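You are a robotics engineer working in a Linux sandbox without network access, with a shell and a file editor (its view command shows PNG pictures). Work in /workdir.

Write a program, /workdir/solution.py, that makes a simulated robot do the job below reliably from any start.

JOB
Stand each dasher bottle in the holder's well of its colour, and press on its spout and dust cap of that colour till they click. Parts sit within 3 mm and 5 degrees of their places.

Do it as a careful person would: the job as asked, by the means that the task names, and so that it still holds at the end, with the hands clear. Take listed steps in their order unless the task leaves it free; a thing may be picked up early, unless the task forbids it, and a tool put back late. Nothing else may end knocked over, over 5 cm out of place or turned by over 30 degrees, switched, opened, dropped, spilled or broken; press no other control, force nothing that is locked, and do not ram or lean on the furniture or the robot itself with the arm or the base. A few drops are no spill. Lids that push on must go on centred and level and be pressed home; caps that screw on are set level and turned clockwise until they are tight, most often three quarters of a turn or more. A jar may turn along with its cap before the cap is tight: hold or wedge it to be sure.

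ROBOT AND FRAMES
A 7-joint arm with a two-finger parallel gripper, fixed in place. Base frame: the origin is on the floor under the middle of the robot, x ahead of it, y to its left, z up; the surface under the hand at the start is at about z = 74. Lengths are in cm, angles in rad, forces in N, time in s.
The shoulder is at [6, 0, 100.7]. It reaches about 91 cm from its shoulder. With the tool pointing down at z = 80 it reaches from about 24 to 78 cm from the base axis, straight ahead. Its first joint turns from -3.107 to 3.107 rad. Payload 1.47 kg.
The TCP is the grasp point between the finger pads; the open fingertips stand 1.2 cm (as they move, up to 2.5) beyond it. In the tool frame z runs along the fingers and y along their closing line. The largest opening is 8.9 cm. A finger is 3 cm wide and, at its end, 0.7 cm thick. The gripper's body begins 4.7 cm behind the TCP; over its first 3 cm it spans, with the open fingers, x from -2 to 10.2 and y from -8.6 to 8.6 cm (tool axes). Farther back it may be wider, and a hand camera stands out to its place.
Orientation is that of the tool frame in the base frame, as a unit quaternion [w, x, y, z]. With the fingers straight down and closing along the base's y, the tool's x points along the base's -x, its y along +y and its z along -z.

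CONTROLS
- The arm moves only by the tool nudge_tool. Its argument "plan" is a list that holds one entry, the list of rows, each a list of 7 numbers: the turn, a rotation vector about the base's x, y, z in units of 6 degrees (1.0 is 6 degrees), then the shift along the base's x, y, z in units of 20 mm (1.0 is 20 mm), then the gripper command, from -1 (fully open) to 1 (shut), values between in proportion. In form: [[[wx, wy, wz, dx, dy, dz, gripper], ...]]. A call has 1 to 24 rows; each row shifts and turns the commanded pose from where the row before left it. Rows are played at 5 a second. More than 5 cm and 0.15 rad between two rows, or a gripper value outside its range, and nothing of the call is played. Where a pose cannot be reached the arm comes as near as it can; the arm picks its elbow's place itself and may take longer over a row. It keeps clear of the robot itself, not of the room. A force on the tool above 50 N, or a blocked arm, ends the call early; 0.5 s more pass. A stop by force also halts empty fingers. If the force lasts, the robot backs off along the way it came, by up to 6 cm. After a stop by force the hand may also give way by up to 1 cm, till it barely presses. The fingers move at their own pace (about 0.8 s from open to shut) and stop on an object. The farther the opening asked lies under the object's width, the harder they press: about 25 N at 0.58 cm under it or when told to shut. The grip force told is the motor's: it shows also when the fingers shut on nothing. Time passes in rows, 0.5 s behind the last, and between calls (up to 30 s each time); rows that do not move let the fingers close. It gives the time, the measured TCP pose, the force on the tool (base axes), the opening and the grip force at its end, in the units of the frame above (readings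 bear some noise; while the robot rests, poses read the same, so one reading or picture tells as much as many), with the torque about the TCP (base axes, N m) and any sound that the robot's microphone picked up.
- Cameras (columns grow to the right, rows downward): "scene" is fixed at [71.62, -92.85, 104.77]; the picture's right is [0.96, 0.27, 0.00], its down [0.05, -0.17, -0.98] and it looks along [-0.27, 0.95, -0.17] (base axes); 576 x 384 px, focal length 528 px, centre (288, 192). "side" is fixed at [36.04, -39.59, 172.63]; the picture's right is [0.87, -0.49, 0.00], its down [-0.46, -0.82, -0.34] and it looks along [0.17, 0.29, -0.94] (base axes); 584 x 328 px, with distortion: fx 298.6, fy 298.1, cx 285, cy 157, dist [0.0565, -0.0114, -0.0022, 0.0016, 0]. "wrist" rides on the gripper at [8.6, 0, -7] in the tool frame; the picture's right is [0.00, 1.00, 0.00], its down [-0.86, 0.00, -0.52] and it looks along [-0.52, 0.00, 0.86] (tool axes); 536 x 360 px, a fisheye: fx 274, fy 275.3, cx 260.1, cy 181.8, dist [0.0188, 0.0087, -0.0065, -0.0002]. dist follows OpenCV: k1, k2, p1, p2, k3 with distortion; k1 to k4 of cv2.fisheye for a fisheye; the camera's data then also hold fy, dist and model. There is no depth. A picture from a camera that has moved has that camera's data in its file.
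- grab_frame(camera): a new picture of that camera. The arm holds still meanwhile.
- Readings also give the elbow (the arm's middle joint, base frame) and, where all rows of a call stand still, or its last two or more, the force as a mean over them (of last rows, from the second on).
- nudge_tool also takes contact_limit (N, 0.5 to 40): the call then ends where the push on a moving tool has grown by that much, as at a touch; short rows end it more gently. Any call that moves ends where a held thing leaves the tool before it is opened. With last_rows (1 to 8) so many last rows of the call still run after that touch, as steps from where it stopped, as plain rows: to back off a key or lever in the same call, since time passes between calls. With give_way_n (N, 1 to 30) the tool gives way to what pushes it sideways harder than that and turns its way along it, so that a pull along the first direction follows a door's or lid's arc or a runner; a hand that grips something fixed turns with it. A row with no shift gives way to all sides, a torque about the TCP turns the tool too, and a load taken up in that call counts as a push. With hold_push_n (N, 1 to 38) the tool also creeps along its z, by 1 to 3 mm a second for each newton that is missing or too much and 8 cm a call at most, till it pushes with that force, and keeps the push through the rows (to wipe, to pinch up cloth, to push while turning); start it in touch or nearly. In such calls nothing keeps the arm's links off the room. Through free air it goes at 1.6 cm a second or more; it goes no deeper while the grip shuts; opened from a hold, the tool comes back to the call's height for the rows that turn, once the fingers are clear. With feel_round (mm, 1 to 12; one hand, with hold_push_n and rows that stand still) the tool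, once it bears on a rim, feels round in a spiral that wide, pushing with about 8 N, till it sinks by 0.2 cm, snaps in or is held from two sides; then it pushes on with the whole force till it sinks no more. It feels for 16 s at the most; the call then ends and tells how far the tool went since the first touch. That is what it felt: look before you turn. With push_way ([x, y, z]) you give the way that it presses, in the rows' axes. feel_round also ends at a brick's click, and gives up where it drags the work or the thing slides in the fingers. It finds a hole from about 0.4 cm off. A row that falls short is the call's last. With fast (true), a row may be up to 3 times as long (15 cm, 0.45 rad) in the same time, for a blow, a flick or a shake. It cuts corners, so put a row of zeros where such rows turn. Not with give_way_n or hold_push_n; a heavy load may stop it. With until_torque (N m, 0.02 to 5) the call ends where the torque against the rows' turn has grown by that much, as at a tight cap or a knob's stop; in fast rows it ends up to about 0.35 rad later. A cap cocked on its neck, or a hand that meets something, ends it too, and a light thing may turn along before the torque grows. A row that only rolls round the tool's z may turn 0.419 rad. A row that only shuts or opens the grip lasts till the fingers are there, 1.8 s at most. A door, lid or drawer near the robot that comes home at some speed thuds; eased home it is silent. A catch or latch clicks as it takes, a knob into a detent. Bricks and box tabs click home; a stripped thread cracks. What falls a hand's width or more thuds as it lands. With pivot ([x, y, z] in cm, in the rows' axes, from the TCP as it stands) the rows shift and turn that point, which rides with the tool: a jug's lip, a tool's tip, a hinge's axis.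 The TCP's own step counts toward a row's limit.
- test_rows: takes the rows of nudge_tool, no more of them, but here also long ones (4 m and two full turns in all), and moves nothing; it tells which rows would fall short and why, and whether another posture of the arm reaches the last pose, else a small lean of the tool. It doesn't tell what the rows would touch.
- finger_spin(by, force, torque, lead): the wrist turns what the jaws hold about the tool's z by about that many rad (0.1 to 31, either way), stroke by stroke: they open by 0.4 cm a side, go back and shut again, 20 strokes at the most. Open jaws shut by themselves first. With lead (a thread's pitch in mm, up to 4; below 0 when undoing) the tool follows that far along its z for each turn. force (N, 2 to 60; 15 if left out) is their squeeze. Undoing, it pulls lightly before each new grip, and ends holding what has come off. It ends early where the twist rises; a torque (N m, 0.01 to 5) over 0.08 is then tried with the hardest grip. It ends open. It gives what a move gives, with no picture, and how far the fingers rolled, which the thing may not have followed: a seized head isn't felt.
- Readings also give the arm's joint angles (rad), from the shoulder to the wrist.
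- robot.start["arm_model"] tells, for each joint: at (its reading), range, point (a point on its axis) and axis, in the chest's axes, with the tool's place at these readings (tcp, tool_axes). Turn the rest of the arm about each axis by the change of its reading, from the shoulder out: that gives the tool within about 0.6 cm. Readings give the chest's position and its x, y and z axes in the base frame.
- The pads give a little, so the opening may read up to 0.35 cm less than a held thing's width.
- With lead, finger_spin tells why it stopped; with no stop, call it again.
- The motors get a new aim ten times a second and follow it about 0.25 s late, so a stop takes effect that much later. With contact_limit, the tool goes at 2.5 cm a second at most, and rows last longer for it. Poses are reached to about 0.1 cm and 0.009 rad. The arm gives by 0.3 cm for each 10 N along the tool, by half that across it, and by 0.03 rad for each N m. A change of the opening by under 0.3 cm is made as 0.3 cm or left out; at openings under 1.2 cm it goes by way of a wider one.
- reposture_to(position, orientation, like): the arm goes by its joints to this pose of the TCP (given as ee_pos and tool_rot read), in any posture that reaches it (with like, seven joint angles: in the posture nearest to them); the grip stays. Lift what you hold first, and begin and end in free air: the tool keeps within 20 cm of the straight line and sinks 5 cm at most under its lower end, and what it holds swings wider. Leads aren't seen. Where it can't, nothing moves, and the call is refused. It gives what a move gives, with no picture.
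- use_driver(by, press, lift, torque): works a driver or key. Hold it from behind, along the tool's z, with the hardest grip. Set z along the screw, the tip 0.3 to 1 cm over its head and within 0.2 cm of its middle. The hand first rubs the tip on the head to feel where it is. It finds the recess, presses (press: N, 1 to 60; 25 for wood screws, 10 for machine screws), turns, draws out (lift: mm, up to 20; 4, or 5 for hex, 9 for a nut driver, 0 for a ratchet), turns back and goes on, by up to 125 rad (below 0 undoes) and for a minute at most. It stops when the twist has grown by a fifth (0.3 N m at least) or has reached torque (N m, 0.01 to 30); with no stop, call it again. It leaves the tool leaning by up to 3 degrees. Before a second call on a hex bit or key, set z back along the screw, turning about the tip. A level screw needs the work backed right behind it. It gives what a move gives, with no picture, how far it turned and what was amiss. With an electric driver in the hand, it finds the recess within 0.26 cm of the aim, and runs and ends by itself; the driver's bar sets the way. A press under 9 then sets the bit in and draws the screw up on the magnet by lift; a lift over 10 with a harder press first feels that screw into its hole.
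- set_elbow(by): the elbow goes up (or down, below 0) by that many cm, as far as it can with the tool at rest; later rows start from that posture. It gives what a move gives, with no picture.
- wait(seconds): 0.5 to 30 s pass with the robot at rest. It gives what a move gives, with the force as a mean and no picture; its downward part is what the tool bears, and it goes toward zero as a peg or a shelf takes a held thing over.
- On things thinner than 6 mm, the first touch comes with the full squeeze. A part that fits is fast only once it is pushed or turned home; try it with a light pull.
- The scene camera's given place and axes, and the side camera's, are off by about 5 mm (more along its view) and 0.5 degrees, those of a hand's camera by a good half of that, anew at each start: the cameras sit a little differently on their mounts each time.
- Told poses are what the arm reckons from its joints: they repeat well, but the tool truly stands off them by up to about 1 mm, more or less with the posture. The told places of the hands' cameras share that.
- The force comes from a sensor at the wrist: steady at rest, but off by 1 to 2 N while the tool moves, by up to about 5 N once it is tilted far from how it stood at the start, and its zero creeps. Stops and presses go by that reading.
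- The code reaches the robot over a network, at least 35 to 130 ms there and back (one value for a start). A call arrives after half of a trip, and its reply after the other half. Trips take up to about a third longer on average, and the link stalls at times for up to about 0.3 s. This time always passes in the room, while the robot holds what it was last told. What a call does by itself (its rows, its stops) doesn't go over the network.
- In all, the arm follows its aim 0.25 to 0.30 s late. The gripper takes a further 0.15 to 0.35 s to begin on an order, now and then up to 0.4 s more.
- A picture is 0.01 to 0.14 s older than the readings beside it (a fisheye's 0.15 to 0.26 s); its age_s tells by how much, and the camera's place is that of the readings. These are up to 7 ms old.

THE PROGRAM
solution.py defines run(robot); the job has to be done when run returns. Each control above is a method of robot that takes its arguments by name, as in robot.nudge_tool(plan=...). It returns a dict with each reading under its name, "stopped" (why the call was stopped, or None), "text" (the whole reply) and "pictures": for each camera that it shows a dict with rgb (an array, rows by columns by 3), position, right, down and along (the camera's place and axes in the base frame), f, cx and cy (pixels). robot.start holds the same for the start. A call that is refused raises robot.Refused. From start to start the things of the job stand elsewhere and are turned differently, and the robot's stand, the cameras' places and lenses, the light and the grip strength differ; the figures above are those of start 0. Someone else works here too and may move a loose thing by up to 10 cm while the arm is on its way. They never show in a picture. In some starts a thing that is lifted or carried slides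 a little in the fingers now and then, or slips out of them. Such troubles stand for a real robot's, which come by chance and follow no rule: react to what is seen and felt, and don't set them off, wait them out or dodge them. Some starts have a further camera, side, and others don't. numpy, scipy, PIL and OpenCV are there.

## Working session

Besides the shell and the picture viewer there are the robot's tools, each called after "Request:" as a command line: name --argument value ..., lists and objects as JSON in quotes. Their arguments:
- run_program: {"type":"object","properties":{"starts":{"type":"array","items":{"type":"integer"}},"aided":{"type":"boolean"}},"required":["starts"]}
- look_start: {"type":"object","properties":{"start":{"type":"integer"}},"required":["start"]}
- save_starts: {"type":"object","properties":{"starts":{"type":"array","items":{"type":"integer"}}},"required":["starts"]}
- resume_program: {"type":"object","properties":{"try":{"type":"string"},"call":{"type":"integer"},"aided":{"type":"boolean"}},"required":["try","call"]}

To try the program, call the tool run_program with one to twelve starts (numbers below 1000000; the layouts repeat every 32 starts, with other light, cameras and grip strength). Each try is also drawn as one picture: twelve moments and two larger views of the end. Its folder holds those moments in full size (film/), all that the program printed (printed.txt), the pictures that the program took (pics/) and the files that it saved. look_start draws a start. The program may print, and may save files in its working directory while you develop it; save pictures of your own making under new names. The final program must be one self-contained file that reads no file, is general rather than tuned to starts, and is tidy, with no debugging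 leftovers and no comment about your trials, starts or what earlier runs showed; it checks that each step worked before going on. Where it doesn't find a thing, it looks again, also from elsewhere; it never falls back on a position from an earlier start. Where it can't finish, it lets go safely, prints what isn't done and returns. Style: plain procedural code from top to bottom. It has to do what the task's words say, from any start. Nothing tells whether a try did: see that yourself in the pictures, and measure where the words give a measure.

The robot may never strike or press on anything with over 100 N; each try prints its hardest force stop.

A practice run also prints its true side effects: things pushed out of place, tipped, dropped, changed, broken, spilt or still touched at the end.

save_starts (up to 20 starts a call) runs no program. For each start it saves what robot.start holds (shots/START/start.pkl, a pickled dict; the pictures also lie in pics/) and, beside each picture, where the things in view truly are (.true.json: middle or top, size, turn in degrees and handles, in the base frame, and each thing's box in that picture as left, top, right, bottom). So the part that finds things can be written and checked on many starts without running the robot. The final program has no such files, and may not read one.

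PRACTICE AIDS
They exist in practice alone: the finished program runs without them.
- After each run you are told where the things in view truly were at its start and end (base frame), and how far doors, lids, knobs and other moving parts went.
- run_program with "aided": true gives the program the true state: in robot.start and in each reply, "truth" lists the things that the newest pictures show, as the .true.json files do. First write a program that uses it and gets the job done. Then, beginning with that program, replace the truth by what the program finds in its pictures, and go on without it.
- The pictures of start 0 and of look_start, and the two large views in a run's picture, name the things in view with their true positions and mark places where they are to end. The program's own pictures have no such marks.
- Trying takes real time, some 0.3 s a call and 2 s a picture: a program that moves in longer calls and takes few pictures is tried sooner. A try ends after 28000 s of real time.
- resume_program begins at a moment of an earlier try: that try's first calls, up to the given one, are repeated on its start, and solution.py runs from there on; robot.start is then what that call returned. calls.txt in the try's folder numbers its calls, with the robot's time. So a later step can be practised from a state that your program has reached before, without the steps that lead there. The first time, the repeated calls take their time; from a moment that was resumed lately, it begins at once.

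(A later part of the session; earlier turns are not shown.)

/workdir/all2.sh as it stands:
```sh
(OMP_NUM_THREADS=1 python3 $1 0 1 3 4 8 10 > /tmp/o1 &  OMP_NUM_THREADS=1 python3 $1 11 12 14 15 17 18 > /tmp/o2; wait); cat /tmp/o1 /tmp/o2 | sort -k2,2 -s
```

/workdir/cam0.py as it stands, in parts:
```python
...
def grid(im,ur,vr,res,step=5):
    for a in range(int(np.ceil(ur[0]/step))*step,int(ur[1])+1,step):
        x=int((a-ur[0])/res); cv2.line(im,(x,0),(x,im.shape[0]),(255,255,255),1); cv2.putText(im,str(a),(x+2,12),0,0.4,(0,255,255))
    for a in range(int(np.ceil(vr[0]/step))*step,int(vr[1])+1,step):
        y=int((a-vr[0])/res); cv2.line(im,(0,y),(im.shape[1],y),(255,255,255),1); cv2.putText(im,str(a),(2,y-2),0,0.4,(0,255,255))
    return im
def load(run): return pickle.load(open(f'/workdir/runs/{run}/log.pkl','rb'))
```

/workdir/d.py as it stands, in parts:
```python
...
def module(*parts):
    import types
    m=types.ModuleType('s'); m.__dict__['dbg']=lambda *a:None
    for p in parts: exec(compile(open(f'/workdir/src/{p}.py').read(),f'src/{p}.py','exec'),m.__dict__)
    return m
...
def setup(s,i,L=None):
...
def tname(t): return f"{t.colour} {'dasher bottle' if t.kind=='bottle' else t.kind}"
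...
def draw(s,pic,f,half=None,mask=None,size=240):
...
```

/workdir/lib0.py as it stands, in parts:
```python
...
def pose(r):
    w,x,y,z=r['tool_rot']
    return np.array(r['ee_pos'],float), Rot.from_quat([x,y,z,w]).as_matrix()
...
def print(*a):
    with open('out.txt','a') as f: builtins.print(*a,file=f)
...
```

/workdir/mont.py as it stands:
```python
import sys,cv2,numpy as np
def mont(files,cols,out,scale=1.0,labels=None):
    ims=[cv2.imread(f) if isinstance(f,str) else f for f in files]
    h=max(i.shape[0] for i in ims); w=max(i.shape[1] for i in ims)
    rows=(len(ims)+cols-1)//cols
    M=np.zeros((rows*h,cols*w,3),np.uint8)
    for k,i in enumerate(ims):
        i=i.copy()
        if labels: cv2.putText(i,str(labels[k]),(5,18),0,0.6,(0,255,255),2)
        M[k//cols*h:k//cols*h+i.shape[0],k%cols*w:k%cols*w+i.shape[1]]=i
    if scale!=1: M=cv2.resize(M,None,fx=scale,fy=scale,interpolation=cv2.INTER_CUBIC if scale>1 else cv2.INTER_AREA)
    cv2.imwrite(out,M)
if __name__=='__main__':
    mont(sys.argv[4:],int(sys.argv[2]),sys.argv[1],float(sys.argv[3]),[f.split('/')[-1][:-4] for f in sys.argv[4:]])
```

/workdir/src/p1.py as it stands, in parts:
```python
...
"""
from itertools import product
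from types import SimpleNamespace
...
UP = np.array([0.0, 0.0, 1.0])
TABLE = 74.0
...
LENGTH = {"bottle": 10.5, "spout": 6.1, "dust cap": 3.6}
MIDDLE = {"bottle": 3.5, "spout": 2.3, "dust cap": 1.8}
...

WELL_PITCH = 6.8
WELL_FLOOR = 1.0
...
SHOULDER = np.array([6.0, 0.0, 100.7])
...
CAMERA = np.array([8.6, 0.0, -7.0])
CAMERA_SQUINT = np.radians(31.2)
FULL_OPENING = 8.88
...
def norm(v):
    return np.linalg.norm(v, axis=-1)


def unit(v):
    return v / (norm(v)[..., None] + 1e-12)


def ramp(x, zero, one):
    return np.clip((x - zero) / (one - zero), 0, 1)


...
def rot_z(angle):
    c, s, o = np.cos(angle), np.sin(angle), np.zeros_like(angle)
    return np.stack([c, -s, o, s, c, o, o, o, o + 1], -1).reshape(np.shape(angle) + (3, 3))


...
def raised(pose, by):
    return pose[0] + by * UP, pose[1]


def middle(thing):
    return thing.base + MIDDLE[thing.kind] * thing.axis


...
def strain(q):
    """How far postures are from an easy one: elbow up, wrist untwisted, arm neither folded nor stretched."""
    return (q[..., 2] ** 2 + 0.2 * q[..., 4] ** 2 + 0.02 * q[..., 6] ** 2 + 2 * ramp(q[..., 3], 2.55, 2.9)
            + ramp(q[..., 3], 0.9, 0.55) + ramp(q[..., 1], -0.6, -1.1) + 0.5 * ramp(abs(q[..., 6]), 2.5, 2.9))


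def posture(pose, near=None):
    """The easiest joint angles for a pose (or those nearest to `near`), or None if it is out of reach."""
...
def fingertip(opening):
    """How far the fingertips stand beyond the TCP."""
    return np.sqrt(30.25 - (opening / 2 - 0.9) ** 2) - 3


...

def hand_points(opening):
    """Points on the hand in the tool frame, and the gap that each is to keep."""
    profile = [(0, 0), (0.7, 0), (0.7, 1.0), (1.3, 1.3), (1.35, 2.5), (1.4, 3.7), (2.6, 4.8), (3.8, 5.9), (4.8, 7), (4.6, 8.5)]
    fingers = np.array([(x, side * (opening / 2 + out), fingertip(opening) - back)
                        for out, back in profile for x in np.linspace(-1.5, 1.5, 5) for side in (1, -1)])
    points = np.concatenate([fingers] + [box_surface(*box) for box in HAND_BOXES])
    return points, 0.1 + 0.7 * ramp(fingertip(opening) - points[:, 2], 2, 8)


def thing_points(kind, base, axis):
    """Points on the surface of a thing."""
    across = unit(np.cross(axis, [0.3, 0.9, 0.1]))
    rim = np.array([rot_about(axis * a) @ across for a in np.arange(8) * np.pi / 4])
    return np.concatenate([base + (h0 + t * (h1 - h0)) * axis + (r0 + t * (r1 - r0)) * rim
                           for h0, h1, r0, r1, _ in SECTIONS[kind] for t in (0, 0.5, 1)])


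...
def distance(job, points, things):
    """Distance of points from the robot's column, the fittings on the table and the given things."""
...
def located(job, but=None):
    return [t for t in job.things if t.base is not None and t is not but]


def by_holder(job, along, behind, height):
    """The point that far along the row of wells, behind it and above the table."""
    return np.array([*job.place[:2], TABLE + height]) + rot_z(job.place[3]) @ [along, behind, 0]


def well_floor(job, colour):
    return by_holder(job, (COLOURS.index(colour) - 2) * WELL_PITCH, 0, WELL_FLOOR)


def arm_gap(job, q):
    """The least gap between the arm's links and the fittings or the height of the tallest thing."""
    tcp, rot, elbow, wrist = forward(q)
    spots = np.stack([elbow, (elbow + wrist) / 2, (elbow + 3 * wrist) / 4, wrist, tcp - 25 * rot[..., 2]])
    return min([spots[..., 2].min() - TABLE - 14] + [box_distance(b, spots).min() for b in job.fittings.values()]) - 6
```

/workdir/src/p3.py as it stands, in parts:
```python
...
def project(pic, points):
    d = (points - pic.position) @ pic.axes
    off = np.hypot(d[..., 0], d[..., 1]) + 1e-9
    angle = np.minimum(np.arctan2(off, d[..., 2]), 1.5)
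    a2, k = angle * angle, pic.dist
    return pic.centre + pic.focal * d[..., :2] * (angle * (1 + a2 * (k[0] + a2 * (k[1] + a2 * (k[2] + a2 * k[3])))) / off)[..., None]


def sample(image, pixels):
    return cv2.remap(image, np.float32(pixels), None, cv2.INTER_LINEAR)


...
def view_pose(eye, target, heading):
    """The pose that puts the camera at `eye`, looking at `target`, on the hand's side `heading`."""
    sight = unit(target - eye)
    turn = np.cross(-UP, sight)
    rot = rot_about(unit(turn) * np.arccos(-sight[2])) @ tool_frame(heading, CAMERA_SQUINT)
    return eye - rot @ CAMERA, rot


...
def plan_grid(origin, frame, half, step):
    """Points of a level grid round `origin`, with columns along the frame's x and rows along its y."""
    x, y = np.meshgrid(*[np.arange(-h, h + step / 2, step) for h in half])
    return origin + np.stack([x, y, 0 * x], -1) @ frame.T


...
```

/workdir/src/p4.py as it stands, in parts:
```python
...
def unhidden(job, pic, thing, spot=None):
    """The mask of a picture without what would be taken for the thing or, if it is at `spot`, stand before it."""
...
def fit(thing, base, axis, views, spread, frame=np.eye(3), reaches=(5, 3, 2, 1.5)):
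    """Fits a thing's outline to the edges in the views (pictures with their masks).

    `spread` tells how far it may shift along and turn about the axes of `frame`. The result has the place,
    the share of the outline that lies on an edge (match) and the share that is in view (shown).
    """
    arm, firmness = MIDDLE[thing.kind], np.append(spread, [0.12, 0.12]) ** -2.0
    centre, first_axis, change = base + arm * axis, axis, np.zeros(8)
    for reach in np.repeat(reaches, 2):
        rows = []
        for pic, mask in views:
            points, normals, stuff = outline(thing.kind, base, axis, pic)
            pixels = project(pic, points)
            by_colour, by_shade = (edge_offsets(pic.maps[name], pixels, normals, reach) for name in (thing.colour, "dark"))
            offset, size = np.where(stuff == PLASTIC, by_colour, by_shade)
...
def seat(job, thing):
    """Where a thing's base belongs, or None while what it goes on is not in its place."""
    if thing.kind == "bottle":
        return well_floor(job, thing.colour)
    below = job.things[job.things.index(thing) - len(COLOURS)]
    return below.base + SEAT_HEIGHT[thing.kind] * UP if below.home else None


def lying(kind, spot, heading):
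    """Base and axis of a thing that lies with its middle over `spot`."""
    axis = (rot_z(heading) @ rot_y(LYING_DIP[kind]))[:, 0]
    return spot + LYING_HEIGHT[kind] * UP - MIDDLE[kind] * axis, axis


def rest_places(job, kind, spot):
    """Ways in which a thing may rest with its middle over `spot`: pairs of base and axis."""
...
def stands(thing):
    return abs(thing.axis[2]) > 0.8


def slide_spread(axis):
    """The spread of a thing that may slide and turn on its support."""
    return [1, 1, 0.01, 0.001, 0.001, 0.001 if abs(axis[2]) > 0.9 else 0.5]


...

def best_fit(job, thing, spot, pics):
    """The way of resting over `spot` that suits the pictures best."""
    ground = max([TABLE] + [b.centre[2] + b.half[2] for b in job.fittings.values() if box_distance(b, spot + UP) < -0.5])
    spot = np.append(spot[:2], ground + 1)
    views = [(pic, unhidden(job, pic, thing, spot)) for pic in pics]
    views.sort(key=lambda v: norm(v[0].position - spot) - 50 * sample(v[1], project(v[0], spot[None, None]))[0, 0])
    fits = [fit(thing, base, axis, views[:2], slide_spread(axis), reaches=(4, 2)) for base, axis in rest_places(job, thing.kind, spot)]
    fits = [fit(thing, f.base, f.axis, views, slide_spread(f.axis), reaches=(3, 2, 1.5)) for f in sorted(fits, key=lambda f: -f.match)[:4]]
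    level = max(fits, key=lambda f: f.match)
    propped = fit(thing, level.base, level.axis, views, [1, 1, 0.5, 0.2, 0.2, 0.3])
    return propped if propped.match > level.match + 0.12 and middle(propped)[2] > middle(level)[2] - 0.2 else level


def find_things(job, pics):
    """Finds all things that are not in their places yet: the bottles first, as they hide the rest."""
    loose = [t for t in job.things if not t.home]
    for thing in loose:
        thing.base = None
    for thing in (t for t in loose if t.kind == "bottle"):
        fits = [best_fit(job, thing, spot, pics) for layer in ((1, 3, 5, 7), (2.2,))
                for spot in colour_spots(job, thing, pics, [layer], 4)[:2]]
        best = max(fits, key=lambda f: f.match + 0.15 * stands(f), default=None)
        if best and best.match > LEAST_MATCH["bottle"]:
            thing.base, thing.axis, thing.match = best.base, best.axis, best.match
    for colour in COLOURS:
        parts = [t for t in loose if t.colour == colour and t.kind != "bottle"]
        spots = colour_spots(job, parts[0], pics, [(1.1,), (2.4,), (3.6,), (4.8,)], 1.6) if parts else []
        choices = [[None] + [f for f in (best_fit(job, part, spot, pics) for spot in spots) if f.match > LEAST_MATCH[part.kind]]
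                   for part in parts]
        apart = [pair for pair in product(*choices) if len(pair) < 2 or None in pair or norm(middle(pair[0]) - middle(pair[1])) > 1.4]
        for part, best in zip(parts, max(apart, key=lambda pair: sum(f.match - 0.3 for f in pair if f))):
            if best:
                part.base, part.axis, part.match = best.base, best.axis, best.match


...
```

View /workdir/v/a.png

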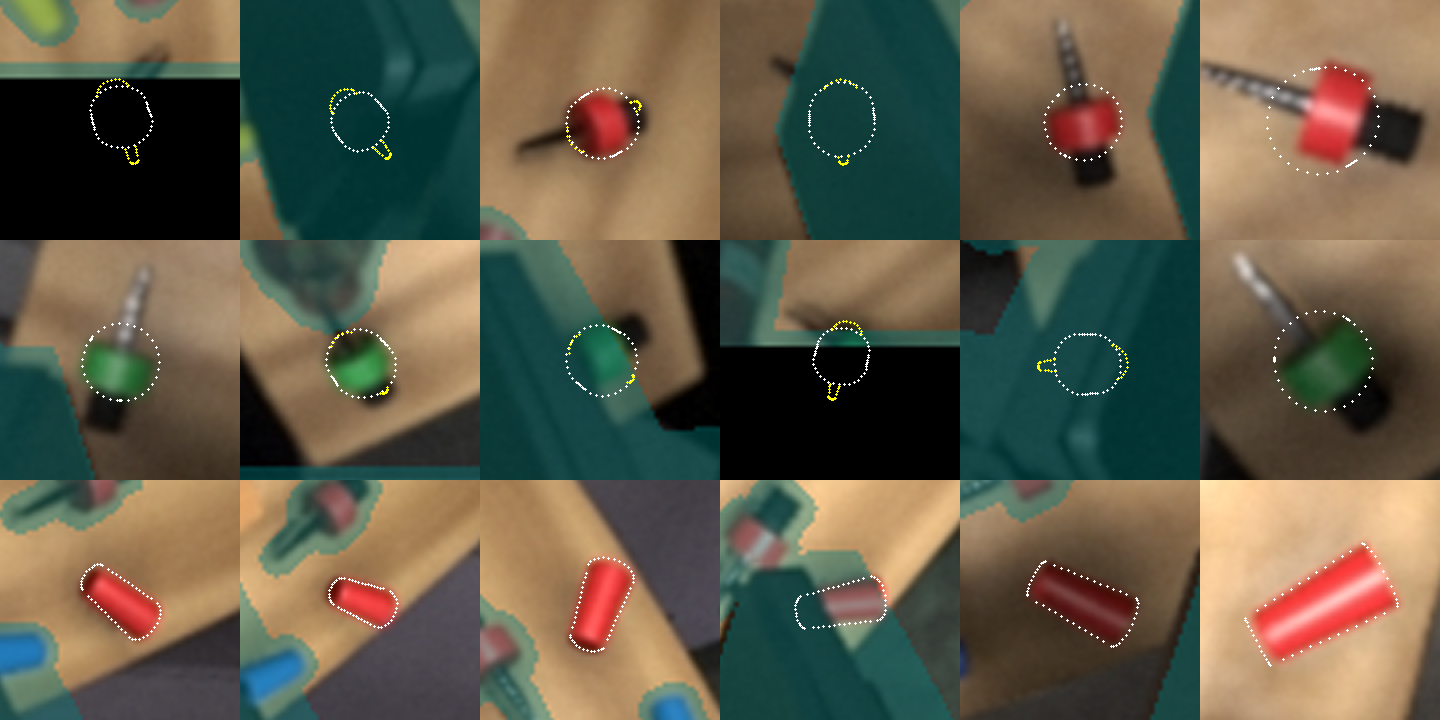

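```bash
cd /workdir && python3 - <<'EOF'
t=open('src/p4.py').read()
t=t.replace("np.append(spread, [0.12, 0.12]) ** -2.0","np.append(spread, [0.1, 0.1] / np.sqrt(len(views))) ** -2.0")
a=t.index("def best_fit"); b=t.index("def find_things")
t=t[:a]+'''def best_fit(job, thing, spot, pics):
    """The way of resting over `spot` that suits the pictures best."""
    def merit(f):
        return f.match - 0.08 * (stands(f) != (thing.kind == "bottle" or over_fitting))

    places = rest_places(job, thing.kind, spot)
    spot = places[-1][0] + MIDDLE[thing.kind] * places[-1][1]
    over_fitting = spot[2] > TABLE + 2.5
    views = [(pic, unhidden(job, pic, thing, spot)) for pic in pics]
    views.sort(key=lambda v: norm(v[0].position - spot) - 50 * sample(v[1], project(v[0], spot[None, None]))[0, 0])
    fits = sorted((fit(thing, base, axis, views[:2], slide_spread(axis), reaches=(4, 2)) for base, axis in places), key=merit)
    level = max((fit(thing, f.base, f.axis, views, slide_spread(f.axis), reaches=(3, 2, 1.5)) for f in fits[-4:]), key=merit)
    if len(pics) > 1 and distance(job, thing_points(thing.kind, level.base, level.axis), located(job, but=thing)).min() < 0.3:
        propped = fit(thing, level.base, level.axis, views, [1, 1, 0.5, 0.2, 0.2, 0.3])
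        if propped.match > level.match + 0.12 and middle(propped)[2] > middle(level)[2] - 0.2:
            return propped
    return level


'''+t[b:]
open('src/p4.py','w').write(t)
t=open('src/p3.py').read()
t=t.replace("CAMERA_SQUINT)","VIEW_TILT)").replace("looking at `target`, on the hand's side `heading`.","with `target` in the part of the picture that the fingers leave free.")
open('src/p3.py','w').write(t)
t=open('src/p1.py').read()
t=t.replace("CAMERA_SQUINT = np.radians(31.2)","VIEW_TILT = np.radians(23)")
t=t.replace("from itertools","from functools import lru_cache\nfrom itertools").replace("def hand_points","@lru_cache(maxsize=64)\ndef hand_points")
t=t.replace('''WELL_PITCH = 6.8''','''# Grips across a thing: the angle of the fingers from its axis, the height of the fingertips on it and its width there.
GRIPS = {
    "bottle": [(0, 8.65, 2.3), (15, 8.75, 2.3), (30, 8.9, 2.3), (60, 4.7, 4.4)],
    "spout": [(0, 1.75, 2.6), (15, 2.1, 2.6), (30, 1.9, 2.6), (50, 2.3, 2.6), (60, 2.4, 2.6), (75, 2.5, 2.6), (90, 2.3, 2.6),
              (105, 2.3, 2.6), (120, 2.3, 2.6), (130, 2.3, 2.6), (0, 3.4, 0.65), (15, 3.6, 0.65), (30, 3.9, 0.65)],
    "dust cap": [(0, 0.7, 1.75), (15, 0.9, 1.75), (30, 1.1, 1.7), (50, 1.45, 1.6), (60, 1.55, 1.6), (75, 1.7, 1.7),
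                 (90, 1.8, 1.8), (105, 1.9, 1.8), (120, 2.1, 1.8), (130, 2.2, 1.8)],
}
GRIP_DEPTH = {"bottle": 1.2, "spout": 1.1, "dust cap": 0.62}

WELL_PITCH = 6.8''')
open('src/p1.py','w').write(t)
EOF
cat > src/p5.py <<'EOF'


# ---------------------------------------------------------------- planning

@lru_cache(maxsize=None)
def holds(kind):
    """Ways to hold a thing: its base, its axis and its side that faces the hand, all in the tool frame.

    Those that `fit` can bring it to its place; the others only serve to move it. `cost` ranks them.
    """
    found = []
    for (slant, height, width), flip in product(GRIPS[kind], (1, -1)):
        s, c = np.sin(np.radians(slant)), np.cos(np.radians(slant))
        axis, side = np.array([flip * s, 0, -c]), np.array([-flip * c, 0, -s])
        short = 1.5 * abs(c) - GRIP_DEPTH[kind] if slant > 45 else 0
        found.append(SimpleNamespace(base=fingertip(width) * UP - height * axis - short * side, axis=axis, side=side, width=width,
                                     fits=flip > 0 and slant <= 75 and width > 1, ends=False,
                                     cost=(min(slant / 100, abs(slant - 60) / 30) if slant <= 75 else 0.3) + (width < 1)))
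    for lean, across, flip in product(np.radians([0, 15, -15, 30, -30, 40, -40]), (0, 0.9, -0.9), (1, -1)):
        inside = (GRIP_DEPTH[kind] - 1.5 * abs(np.sin(lean)) - across * np.sin(lean)) / np.cos(lean)
        if kind != "bottle" and inside > 0.25:
            found.append(SimpleNamespace(base=np.array([across, -flip * LENGTH[kind] / 2, fingertip(LENGTH[kind]) - inside]),
                                         axis=np.array([0.0, flip, 0]), side=np.array([np.sin(lean), 0, -np.cos(lean)]),
                                         width=LENGTH[kind], fits=False, ends=True, cost=0.8 + abs(across) / 3 + (kind == "spout")))
    return found


def frame_of(axis, side):
    third = unit(np.cross(axis, side))
    return np.stack([axis, np.cross(third, axis), third], 1)


def pose_for(hold, base, axis, side):
    """The pose at which a thing held so has that base and axis, with the hand on that side and the fingers off the table."""
    rot = frame_of(axis, side) @ frame_of(hold.axis, hold.side).T
    tips = hand_points(hold.width)[0][:20] @ rot.T
    position = base - rot @ hold.base
    return position + max(0, TABLE + 0.2 - (position + tips)[:, 2].min()) * UP, rot


def sides_of(axis, count):
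    return rot_z(np.arange(count) * 2 * np.pi / count)[:, :, 0] if abs(axis[2]) > 0.8 else [UP]


def room(job, pose, opening, things):
    """How much room the hand has at a pose beyond the gaps that it is to keep; below zero it does not fit."""
    points, keep = hand_points(opening)
    points = pose[0] + points @ pose[1].T
    return (distance(job, points, things) - keep).min() if (points[:, 2] - keep).min() > TABLE else -1


def effort(job, pose, opening, things):
    """The cost of coming down to a pose and working there, or infinity if that cannot be done."""
    gap = room(job, pose, opening, things)
    above = posture(raised(pose, 12)) if gap > 0 else None
    below = posture(pose, above) if above is not None else None
    if below is None or norm(below - above) > 1 or arm_gap(job, np.stack([above, below])) < 1.5:
        return np.inf
    return max(strain(above), strain(below)) + 3 * ramp(gap, 1.0, 0) ** 2


def ways_to_take(job, thing, things, fitting=False):
    """For each hold, the best way to come to it among the other `things`; the easiest first."""
    ways = []
    for hold in holds(thing.kind):
        if (fitting and not hold.fits) or (hold.ends and stands(thing)) or (thing.axis[2] < 0.8 and hold.axis[2] < -0.8):
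            continue
        options = []
        for side, spare in product(sides_of(thing.axis, 12), (1.8, 0.9)):
            cost = effort(job, pose_for(hold, thing.base, thing.axis, side), hold.width + spare, things)
            cost += hold.cost + 0.7 * (spare < 1) + 2 * sum(h is hold and s @ side > 0.7 for h, s in thing.failed)
            options.append(SimpleNamespace(hold=hold, side=side, opening=hold.width + spare, cost=cost))
        ways.append(min(options, key=lambda way: way.cost))
    return sorted((way for way in ways if way.cost < np.inf), key=lambda way: way.cost)


def best_side(job, thing, hold, base, things, shun=()):
    """Cost and side of the easiest way to stand a held thing with its base at `base`."""
    return min(((effort(job, pose_for(hold, base, UP, side), hold.width + 1.4, things) + sum(side @ s > 0.9 for s in shun), side)
                for side in sides_of(UP, 24)), key=lambda pair: pair[0])


def neighbours(job, thing):
    """The things that the hand has to keep clear of while it fits this one."""
    return [t for t in located(job, but=thing) if not (t.home and t.colour == thing.colour)]


def plan_fitting(job, thing):
    """A way to take a thing with which it can be brought to its place in one go."""
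    ways = ways_to_take(job, thing, neighbours(job, thing), fitting=True)
    for way in ways:
        way.cost += best_side(job, thing, way.hold, seat(job, thing), neighbours(job, thing))[0]
        way.spot = None
    return min((way for way in ways if way.cost < np.inf), key=lambda way: way.cost, default=None)


def finished_bottles(job):
    """The room that the bottles take once they stand in their wells with spouts and caps on."""
    return [SimpleNamespace(kind=kind, base=well_floor(job, colour) + height * UP, axis=UP)
            for colour in COLOURS for kind, height in (("bottle", 0), ("spout", 8.9), ("dust cap", 11.9))]


def plan_spot(job, thing, hold, upright):
    """A free spot on the table at which a thing held so can be set down, and from which it is easy to fit."""
    others = located(job, but=thing)
    later = others + finished_bottles(job)
    free = distance(job, job.spots + UP, others)
    spots = job.spots[np.argsort(abs(norm(job.spots - SHOULDER) - 58) / 8 - np.minimum(free, 6))[:25]]
    next_hold = min((h for h in holds(thing.kind) if h.fits and (h.axis[2] < -0.8) == upright), key=lambda h: h.cost)
    best = None
    for count, spot in enumerate(spots):
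        for heading in np.arange(12) * np.pi / 6:
            base, axis, side = (spot, UP, rot_z(heading)[:, 0]) if upright else (*lying(thing.kind, spot, heading), UP)
            if distance(job, thing_points(thing.kind, base, axis), others).min() < 1:
                continue
            cost = effort(job, pose_for(next_hold, base, axis, side), next_hold.width + 3, later) + count / 20
            if cost < (best.cost if best else np.inf):
                cost += effort(job, pose_for(hold, base, axis, side), hold.width + 1.4, others)
            if cost < (best.cost if best else np.inf):
                best = SimpleNamespace(base=base, axis=axis, side=side, cost=cost)
        if best and best.cost < 0.6 + count / 10:
            break
    return best


def plan_shifting(job, thing):
    """A way to take a thing and a better spot to set it down at."""
    for way in ways_to_take(job, thing, located(job, but=thing))[:4]:
        way.spot = plan_spot(job, thing, way.hold, upright=thing.axis[2] > 0.8 or thing.kind == "bottle")
        if way.spot:
            return way
    return None
EOF
cat > a5.py <<'EOF'
from d import *
s=module('p1','p2','p3','p4','p5')
def show(w):
    if w is None: return '---'
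    h=w.hold
    sl=np.degrees(np.arctan2(h.axis[0],-h.axis[2])).round()
    return (f"E{np.degrees(np.arctan2(h.side[0],-h.side[2])):.0f}" if h.ends else f"{sl:.0f}{'t' if h.width<1 else ''}")+('n' if w.opening-h.width<1 else '')+f":{w.cost:.1f}"
for i in map(int,sys.argv[1:]):
    job,T=pickle.load(open(f'/tmp/job{i}.pkl','rb')); t0=time.time()
    now=[show((s.ways_to_take(job,t,s.located(job,but=t))+[None])[0]) for t in job.things]
    out=[]
    for k,t in enumerate(job.things):
        inwell=t.kind!='bottle' and min(np.linalg.norm((t.base-s.well_floor(job,c))[:2]) for c in s.COLOURS)<2.5
        w=None if inwell else s.plan_fitting(job,t); txt=show(w)
        if w is None or w.cost>4:
            v=s.plan_shifting(job,t); txt+=' S '+show(v)+(f'+{v.spot.cost:.1f}' if v else '')+' now '+now[k]
        out.append(txt); t.base,t.axis,t.home=s.seat(job,t),s.UP,True
    for j in range(3): print(f'{i:2d}',list(s.SECTIONS)[j][:3],' | '.join(out[5*j:5*j+5]), round(time.time()-t0) if j==0 else '')
EOF
sh all2.sh a2.py | grep -v "info\|bot" | cut -c1-110 | grep "e[1-9]\|e\.[4-9]\|MISS\|FLIP"; sh all2.sh a5.py
```

```text
10 spo .65 e.31 c.60 e.20|.66 e.45 c.58 e.26|.65 e.29 c.74 e.24|.43 e.27 c.51 e.23|.52 e.38 c.39 e.34
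 0 bot 0:0.0 | 30:0.7 | 0:0.0 | 0:0.0 | 0:0.0 6
 1 bot 0:0.0 | 15:0.2 | 0:0.0 | 15:0.2 | 0:0.1 7
 3 bot 0:0.0 | 0:0.0 | 15:0.2 | 0:0.0 | 15:0.2 7
 4 bot 0:0.0 | 15:0.2 | 15:0.2 | 0:0.0 | 15:0.2 7
 8 bot 0:0.0 | 0:0.0 | 15:0.2 | 0:0.0 | 30:0.3 7
10 bot 0:0.0 | 0:0.0 | 0:0.0 | 0:0.0 | 0:0.0 7
11 bot 15:0.2 | 0:0.0 | 0:0.0 | 0:0.1 | 0:0.0 7
12 bot 30:0.5 | 0:0.0 | 0:0.0 | 0:0.0 | 0:0.0 6
14 bot 15:0.4 | 0:0.0 | 0:0.0 | 30:0.3 | 0:0.0 6
15 bot 0:0.0 | 0:0.0 | 30:0.3 | 15:0.2 | 15:0.2 6
17 bot 15:0.2 | 30:0.3 | 0:0.0 | 15:0.2 | 30:0.3 6
18 bot 15:0.2 | 0:0.0 | 0:0.0 | 0:0.0 | 30:0.3 5
 0 dus 75:1.0 | 60:1.2 | --- S -120:0.3+0.2 now -120:0.3 | 60:0.2 | 60:0.3 
 1 dus --- S -105:0.3+0.1 now -90:0.3 | 75:4.0 S -105:0.3+0.1 now -105:0.3 | 60:1.7 | 75:4.9 S -120:0.3+0.2 now -105:0.3 | --- S -105:0.4+0.1 now -60:0.3 
 3 dus --- S -105:0.4+0.5 now -90:0.5 | 60:0.3 | --- S 90:0.3+0.1 now 90:0.3 | 75:1.3 | --- S -90n:2.4+0.2 now E0n:2.0 
 4 dus 75n:3.1 | 60:0.4 | 75n:4.8 S -130:1.0+0.3 now -130:1.0 | 60:1.0 | 0:0.0 
 8 dus 75:0.9 | --- S -105:0.3+0.5 now -75:0.7 | 75:1.3 | --- S --- now --- | 75:1.0 
10 dus 60:0.3 | --- S E-15:1.1+0.0 now -105:1.5 | 60:1.3 | --- S -120:0.3+0.2 now -120:0.3 | 75:0.9 
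11 dus --- S -105:0.3+0.1 now -105:0.3 | --- S E-40:1.6+0.1 now --- | 75:4.3 S 90:0.8+0.0 now 90:0.8 | --- S --- now --- | --- S --- now --- 
12 dus 60n:1.4 | --- S -120:0.3+0.2 now -120:0.3 | 60:0.8 | 60:0.4 | --- S E-30:1.2+0.1 now 75:0.5 
14 dus --- S 90:0.3+0.0 now E0:0.8 | 75n:3.5 | --- S --- now E0:1.1 | 75:1.3 | --- S E0:1.2+0.0 now E-15:2.1 
15 dus --- S --- now 90n:3.1 | --- S -90:0.3+0.1 now -75:0.5 | --- S --- now --- | --- S -105:2.5+0.1 now --- | 75:1.1 
17 dus 60:0.6 | 60n:1.6 | --- S -90:0.3+0.1 now -90:0.3 | 60:0.3 | 60:0.4 
18 dus --- S 90:0.3+0.0 now 120:0.6 | 60n:1.9 | 60:0.3 | 75:1.1 | 60:0.3 
 0 spo 60:2.8 | 60n:3.6 | --- S 90:0.3+0.0 now 90:0.3 | --- S -130:0.8+0.2 now -130:0.8 | 60:0.4 
 1 spo --- S -60:0.1+0.2 now E-15:1.9 | 60:1.0 | --- S E-15:1.9+0.0 now E15:2.2 | --- S 90n:1.6+0.0 now 90n:1.6 | --- S --- now 0t:1.3 
 3 spo --- S 90:0.3+0.1 now 105:0.3 | --- S -120:0.3+0.2 now 90:1.7 | --- S --- now 0t:1.3 | 60:0.8 | --- S E-15:1.8+0.0 now --- 
 4 spo --- S -60:0.2+0.2 now -60:0.2 | --- S 75:0.5+0.0 now 75:0.5 | --- S 90:0.4+0.0 now 90:0.4 | --- S E0:1.8+0.0 now 75:0.6 | --- S E-30:1.9+0.0 now E-30:1.9 
 8 spo 60:2.4 | --- S --- now 0t:1.3 | --- S -105:0.4+0.2 now -105:0.4 | 60:0.4 | --- S --- now 0t:1.3 
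10 spo --- S 90:0.3+0.0 now 90:0.3 | 60:0.2 | --- S --- now 0t:1.3 | 60:0.2 | --- S 75:0.5+0.0 now 75:0.5 
11 spo --- S -105:0.8+0.1 now -105:0.8 | 60:0.3 | --- S 105:0.9+0.0 now -105:0.3 | --- S 105:0.3+0.0 now --- | 60:0.4 
12 spo --- S --- now --- | --- S -60:0.3+0.2 now E0:2.7 | --- S 90n:3.8+0.0 now -90n:2.8 | 60:1.3 | --- S -130n:2.8+0.4 now -130n:2.8 
14 spo 60:2.4 | 60:0.4 | --- S -60:0.7+0.2 now -105:2.6 | --- S --- now --- | --- S 105:0.4+0.7 now 105:0.4 
15 spo --- S --- now --- | --- S --- now --- | --- S -75n:1.5+0.2 now -105n:1.3 | 0:2.2 | 60:0.5 
17 spo --- S --- now 0t:1.3 | 60:2.6 | --- S -90:3.2+0.1 now -90:1.7 | --- S 75:0.5+0.0 now 75:0.5 | --- S -130:0.5+0.3 now -130:0.5 
18 spo 60:0.6 | 60:0.3 | 60:0.3 | --- S --- now --- | 60:2.5 
```

```bash
cd /workdir && cat > a3.py <<'EOF'
from d import *
s=module('p1','p2','p3','p4')
ims=[];lab=[]
for i,k in ((8,13),(11,13),(11,14),(12,5),(14,8),(15,5),(15,6),(15,12),(18,8),(14,12),(3,14),(17,9)):
    _,pics,close,T=setup(s,i); job,T=pickle.load(open(f'/tmp/job{i}.pkl','rb')); th=job.things[k]
    F=s.rot_z(job.place[3]); o=s.by_holder(job,0,0,0)
    print(i,tname(th),(th.base-o)@F,th.axis@F,np.linalg.norm(th.base-s.SHOULDER).round())
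    p=close[tname(th)]; ims.append(draw(s,p,th,half=70,size=370)); lab.append(f'{i} {tname(th)}')
mont(ims,4,'v/a.png',1,lab)
EOF
python3 a3.py
```

```text
8 blue dust cap [14.94 -4.94  0.95] [ 0.91 -0.41 -0.07] 67.0
11 blue dust cap [8.77 5.03 0.95] [-0.98  0.21 -0.07] 61.0
11 purple dust cap [-17.62  -4.15   0.95] [ 0.27 -0.96 -0.07] 51.0
12 red spout [-8.97  6.01  1.3 ] [ 0.97 -0.24  0.  ] 60.0
14 blue spout [17.65 -5.57  1.3 ] [-1.    0.06  0.  ] 66.0
15 red spout [-19.7  -5.8   1.3] [0.29 0.96 0.  ] 54.0
15 yellow spout [17.9  16.84  1.3 ] [-0.85  0.52  0.  ] 89.0
15 green dust cap [21.91 -3.79  0.95] [-0.99  0.12 -0.07] 77.0
18 blue spout [-17.82  -1.32   1.3 ] [-0.33 -0.94 -0.  ] 47.0
14 green dust cap [18.48  4.64  0.95] [ 0.13 -0.99 -0.07] 72.0
3 purple dust cap [-14.9   -6.7    0.95] [-0.94 -0.35 -0.07] 48.0
17 purple spout [-22.68  -1.43   1.3 ] [0.7  0.71 0.  ] 70.0
```

View /workdir/v/a.png

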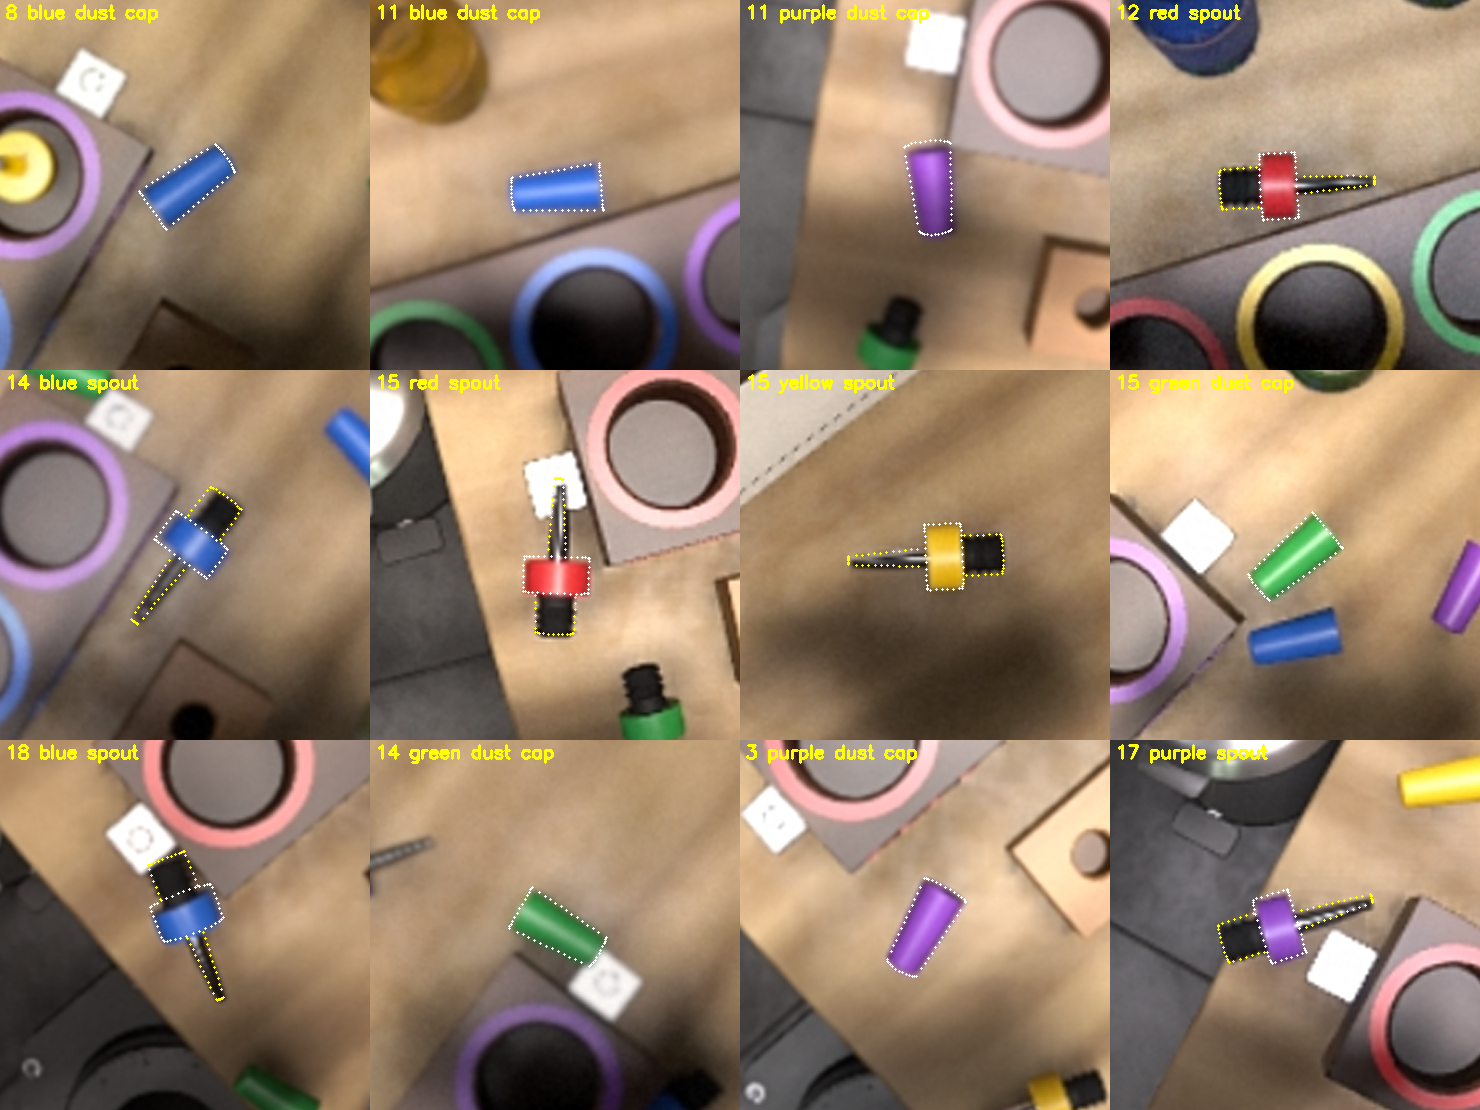

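```bash
cd /workdir && cat > a3.py <<'EOF'
from d import *
from cam0 import grid
s=module('p1','p2','p3','p4')
ims=[]
for i,name,z,u0 in ((14,'blue spout',3.6,16),(18,'blue spout',3.6,-16),(15,'green dust cap',0.3,18)):
    job,pics,close,T=setup(s,i); p=close[name]
    F=s.rot_z(job.place[3]); g=s.plan_grid(s.by_holder(job,u0,0,z),F,(5,5),0.02)
    im=cv2.remap(p.rgb[:,:,::-1].copy(),np.float32(s.project(p,g)),None,cv2.INTER_CUBIC)
    ims.append(grid(im,(u0-5,u0+5),(-5,5),0.02,1))
mont(ims,3,'v/a.png',1)
EOF
python3 a3.py
```

```text
(no output)
```

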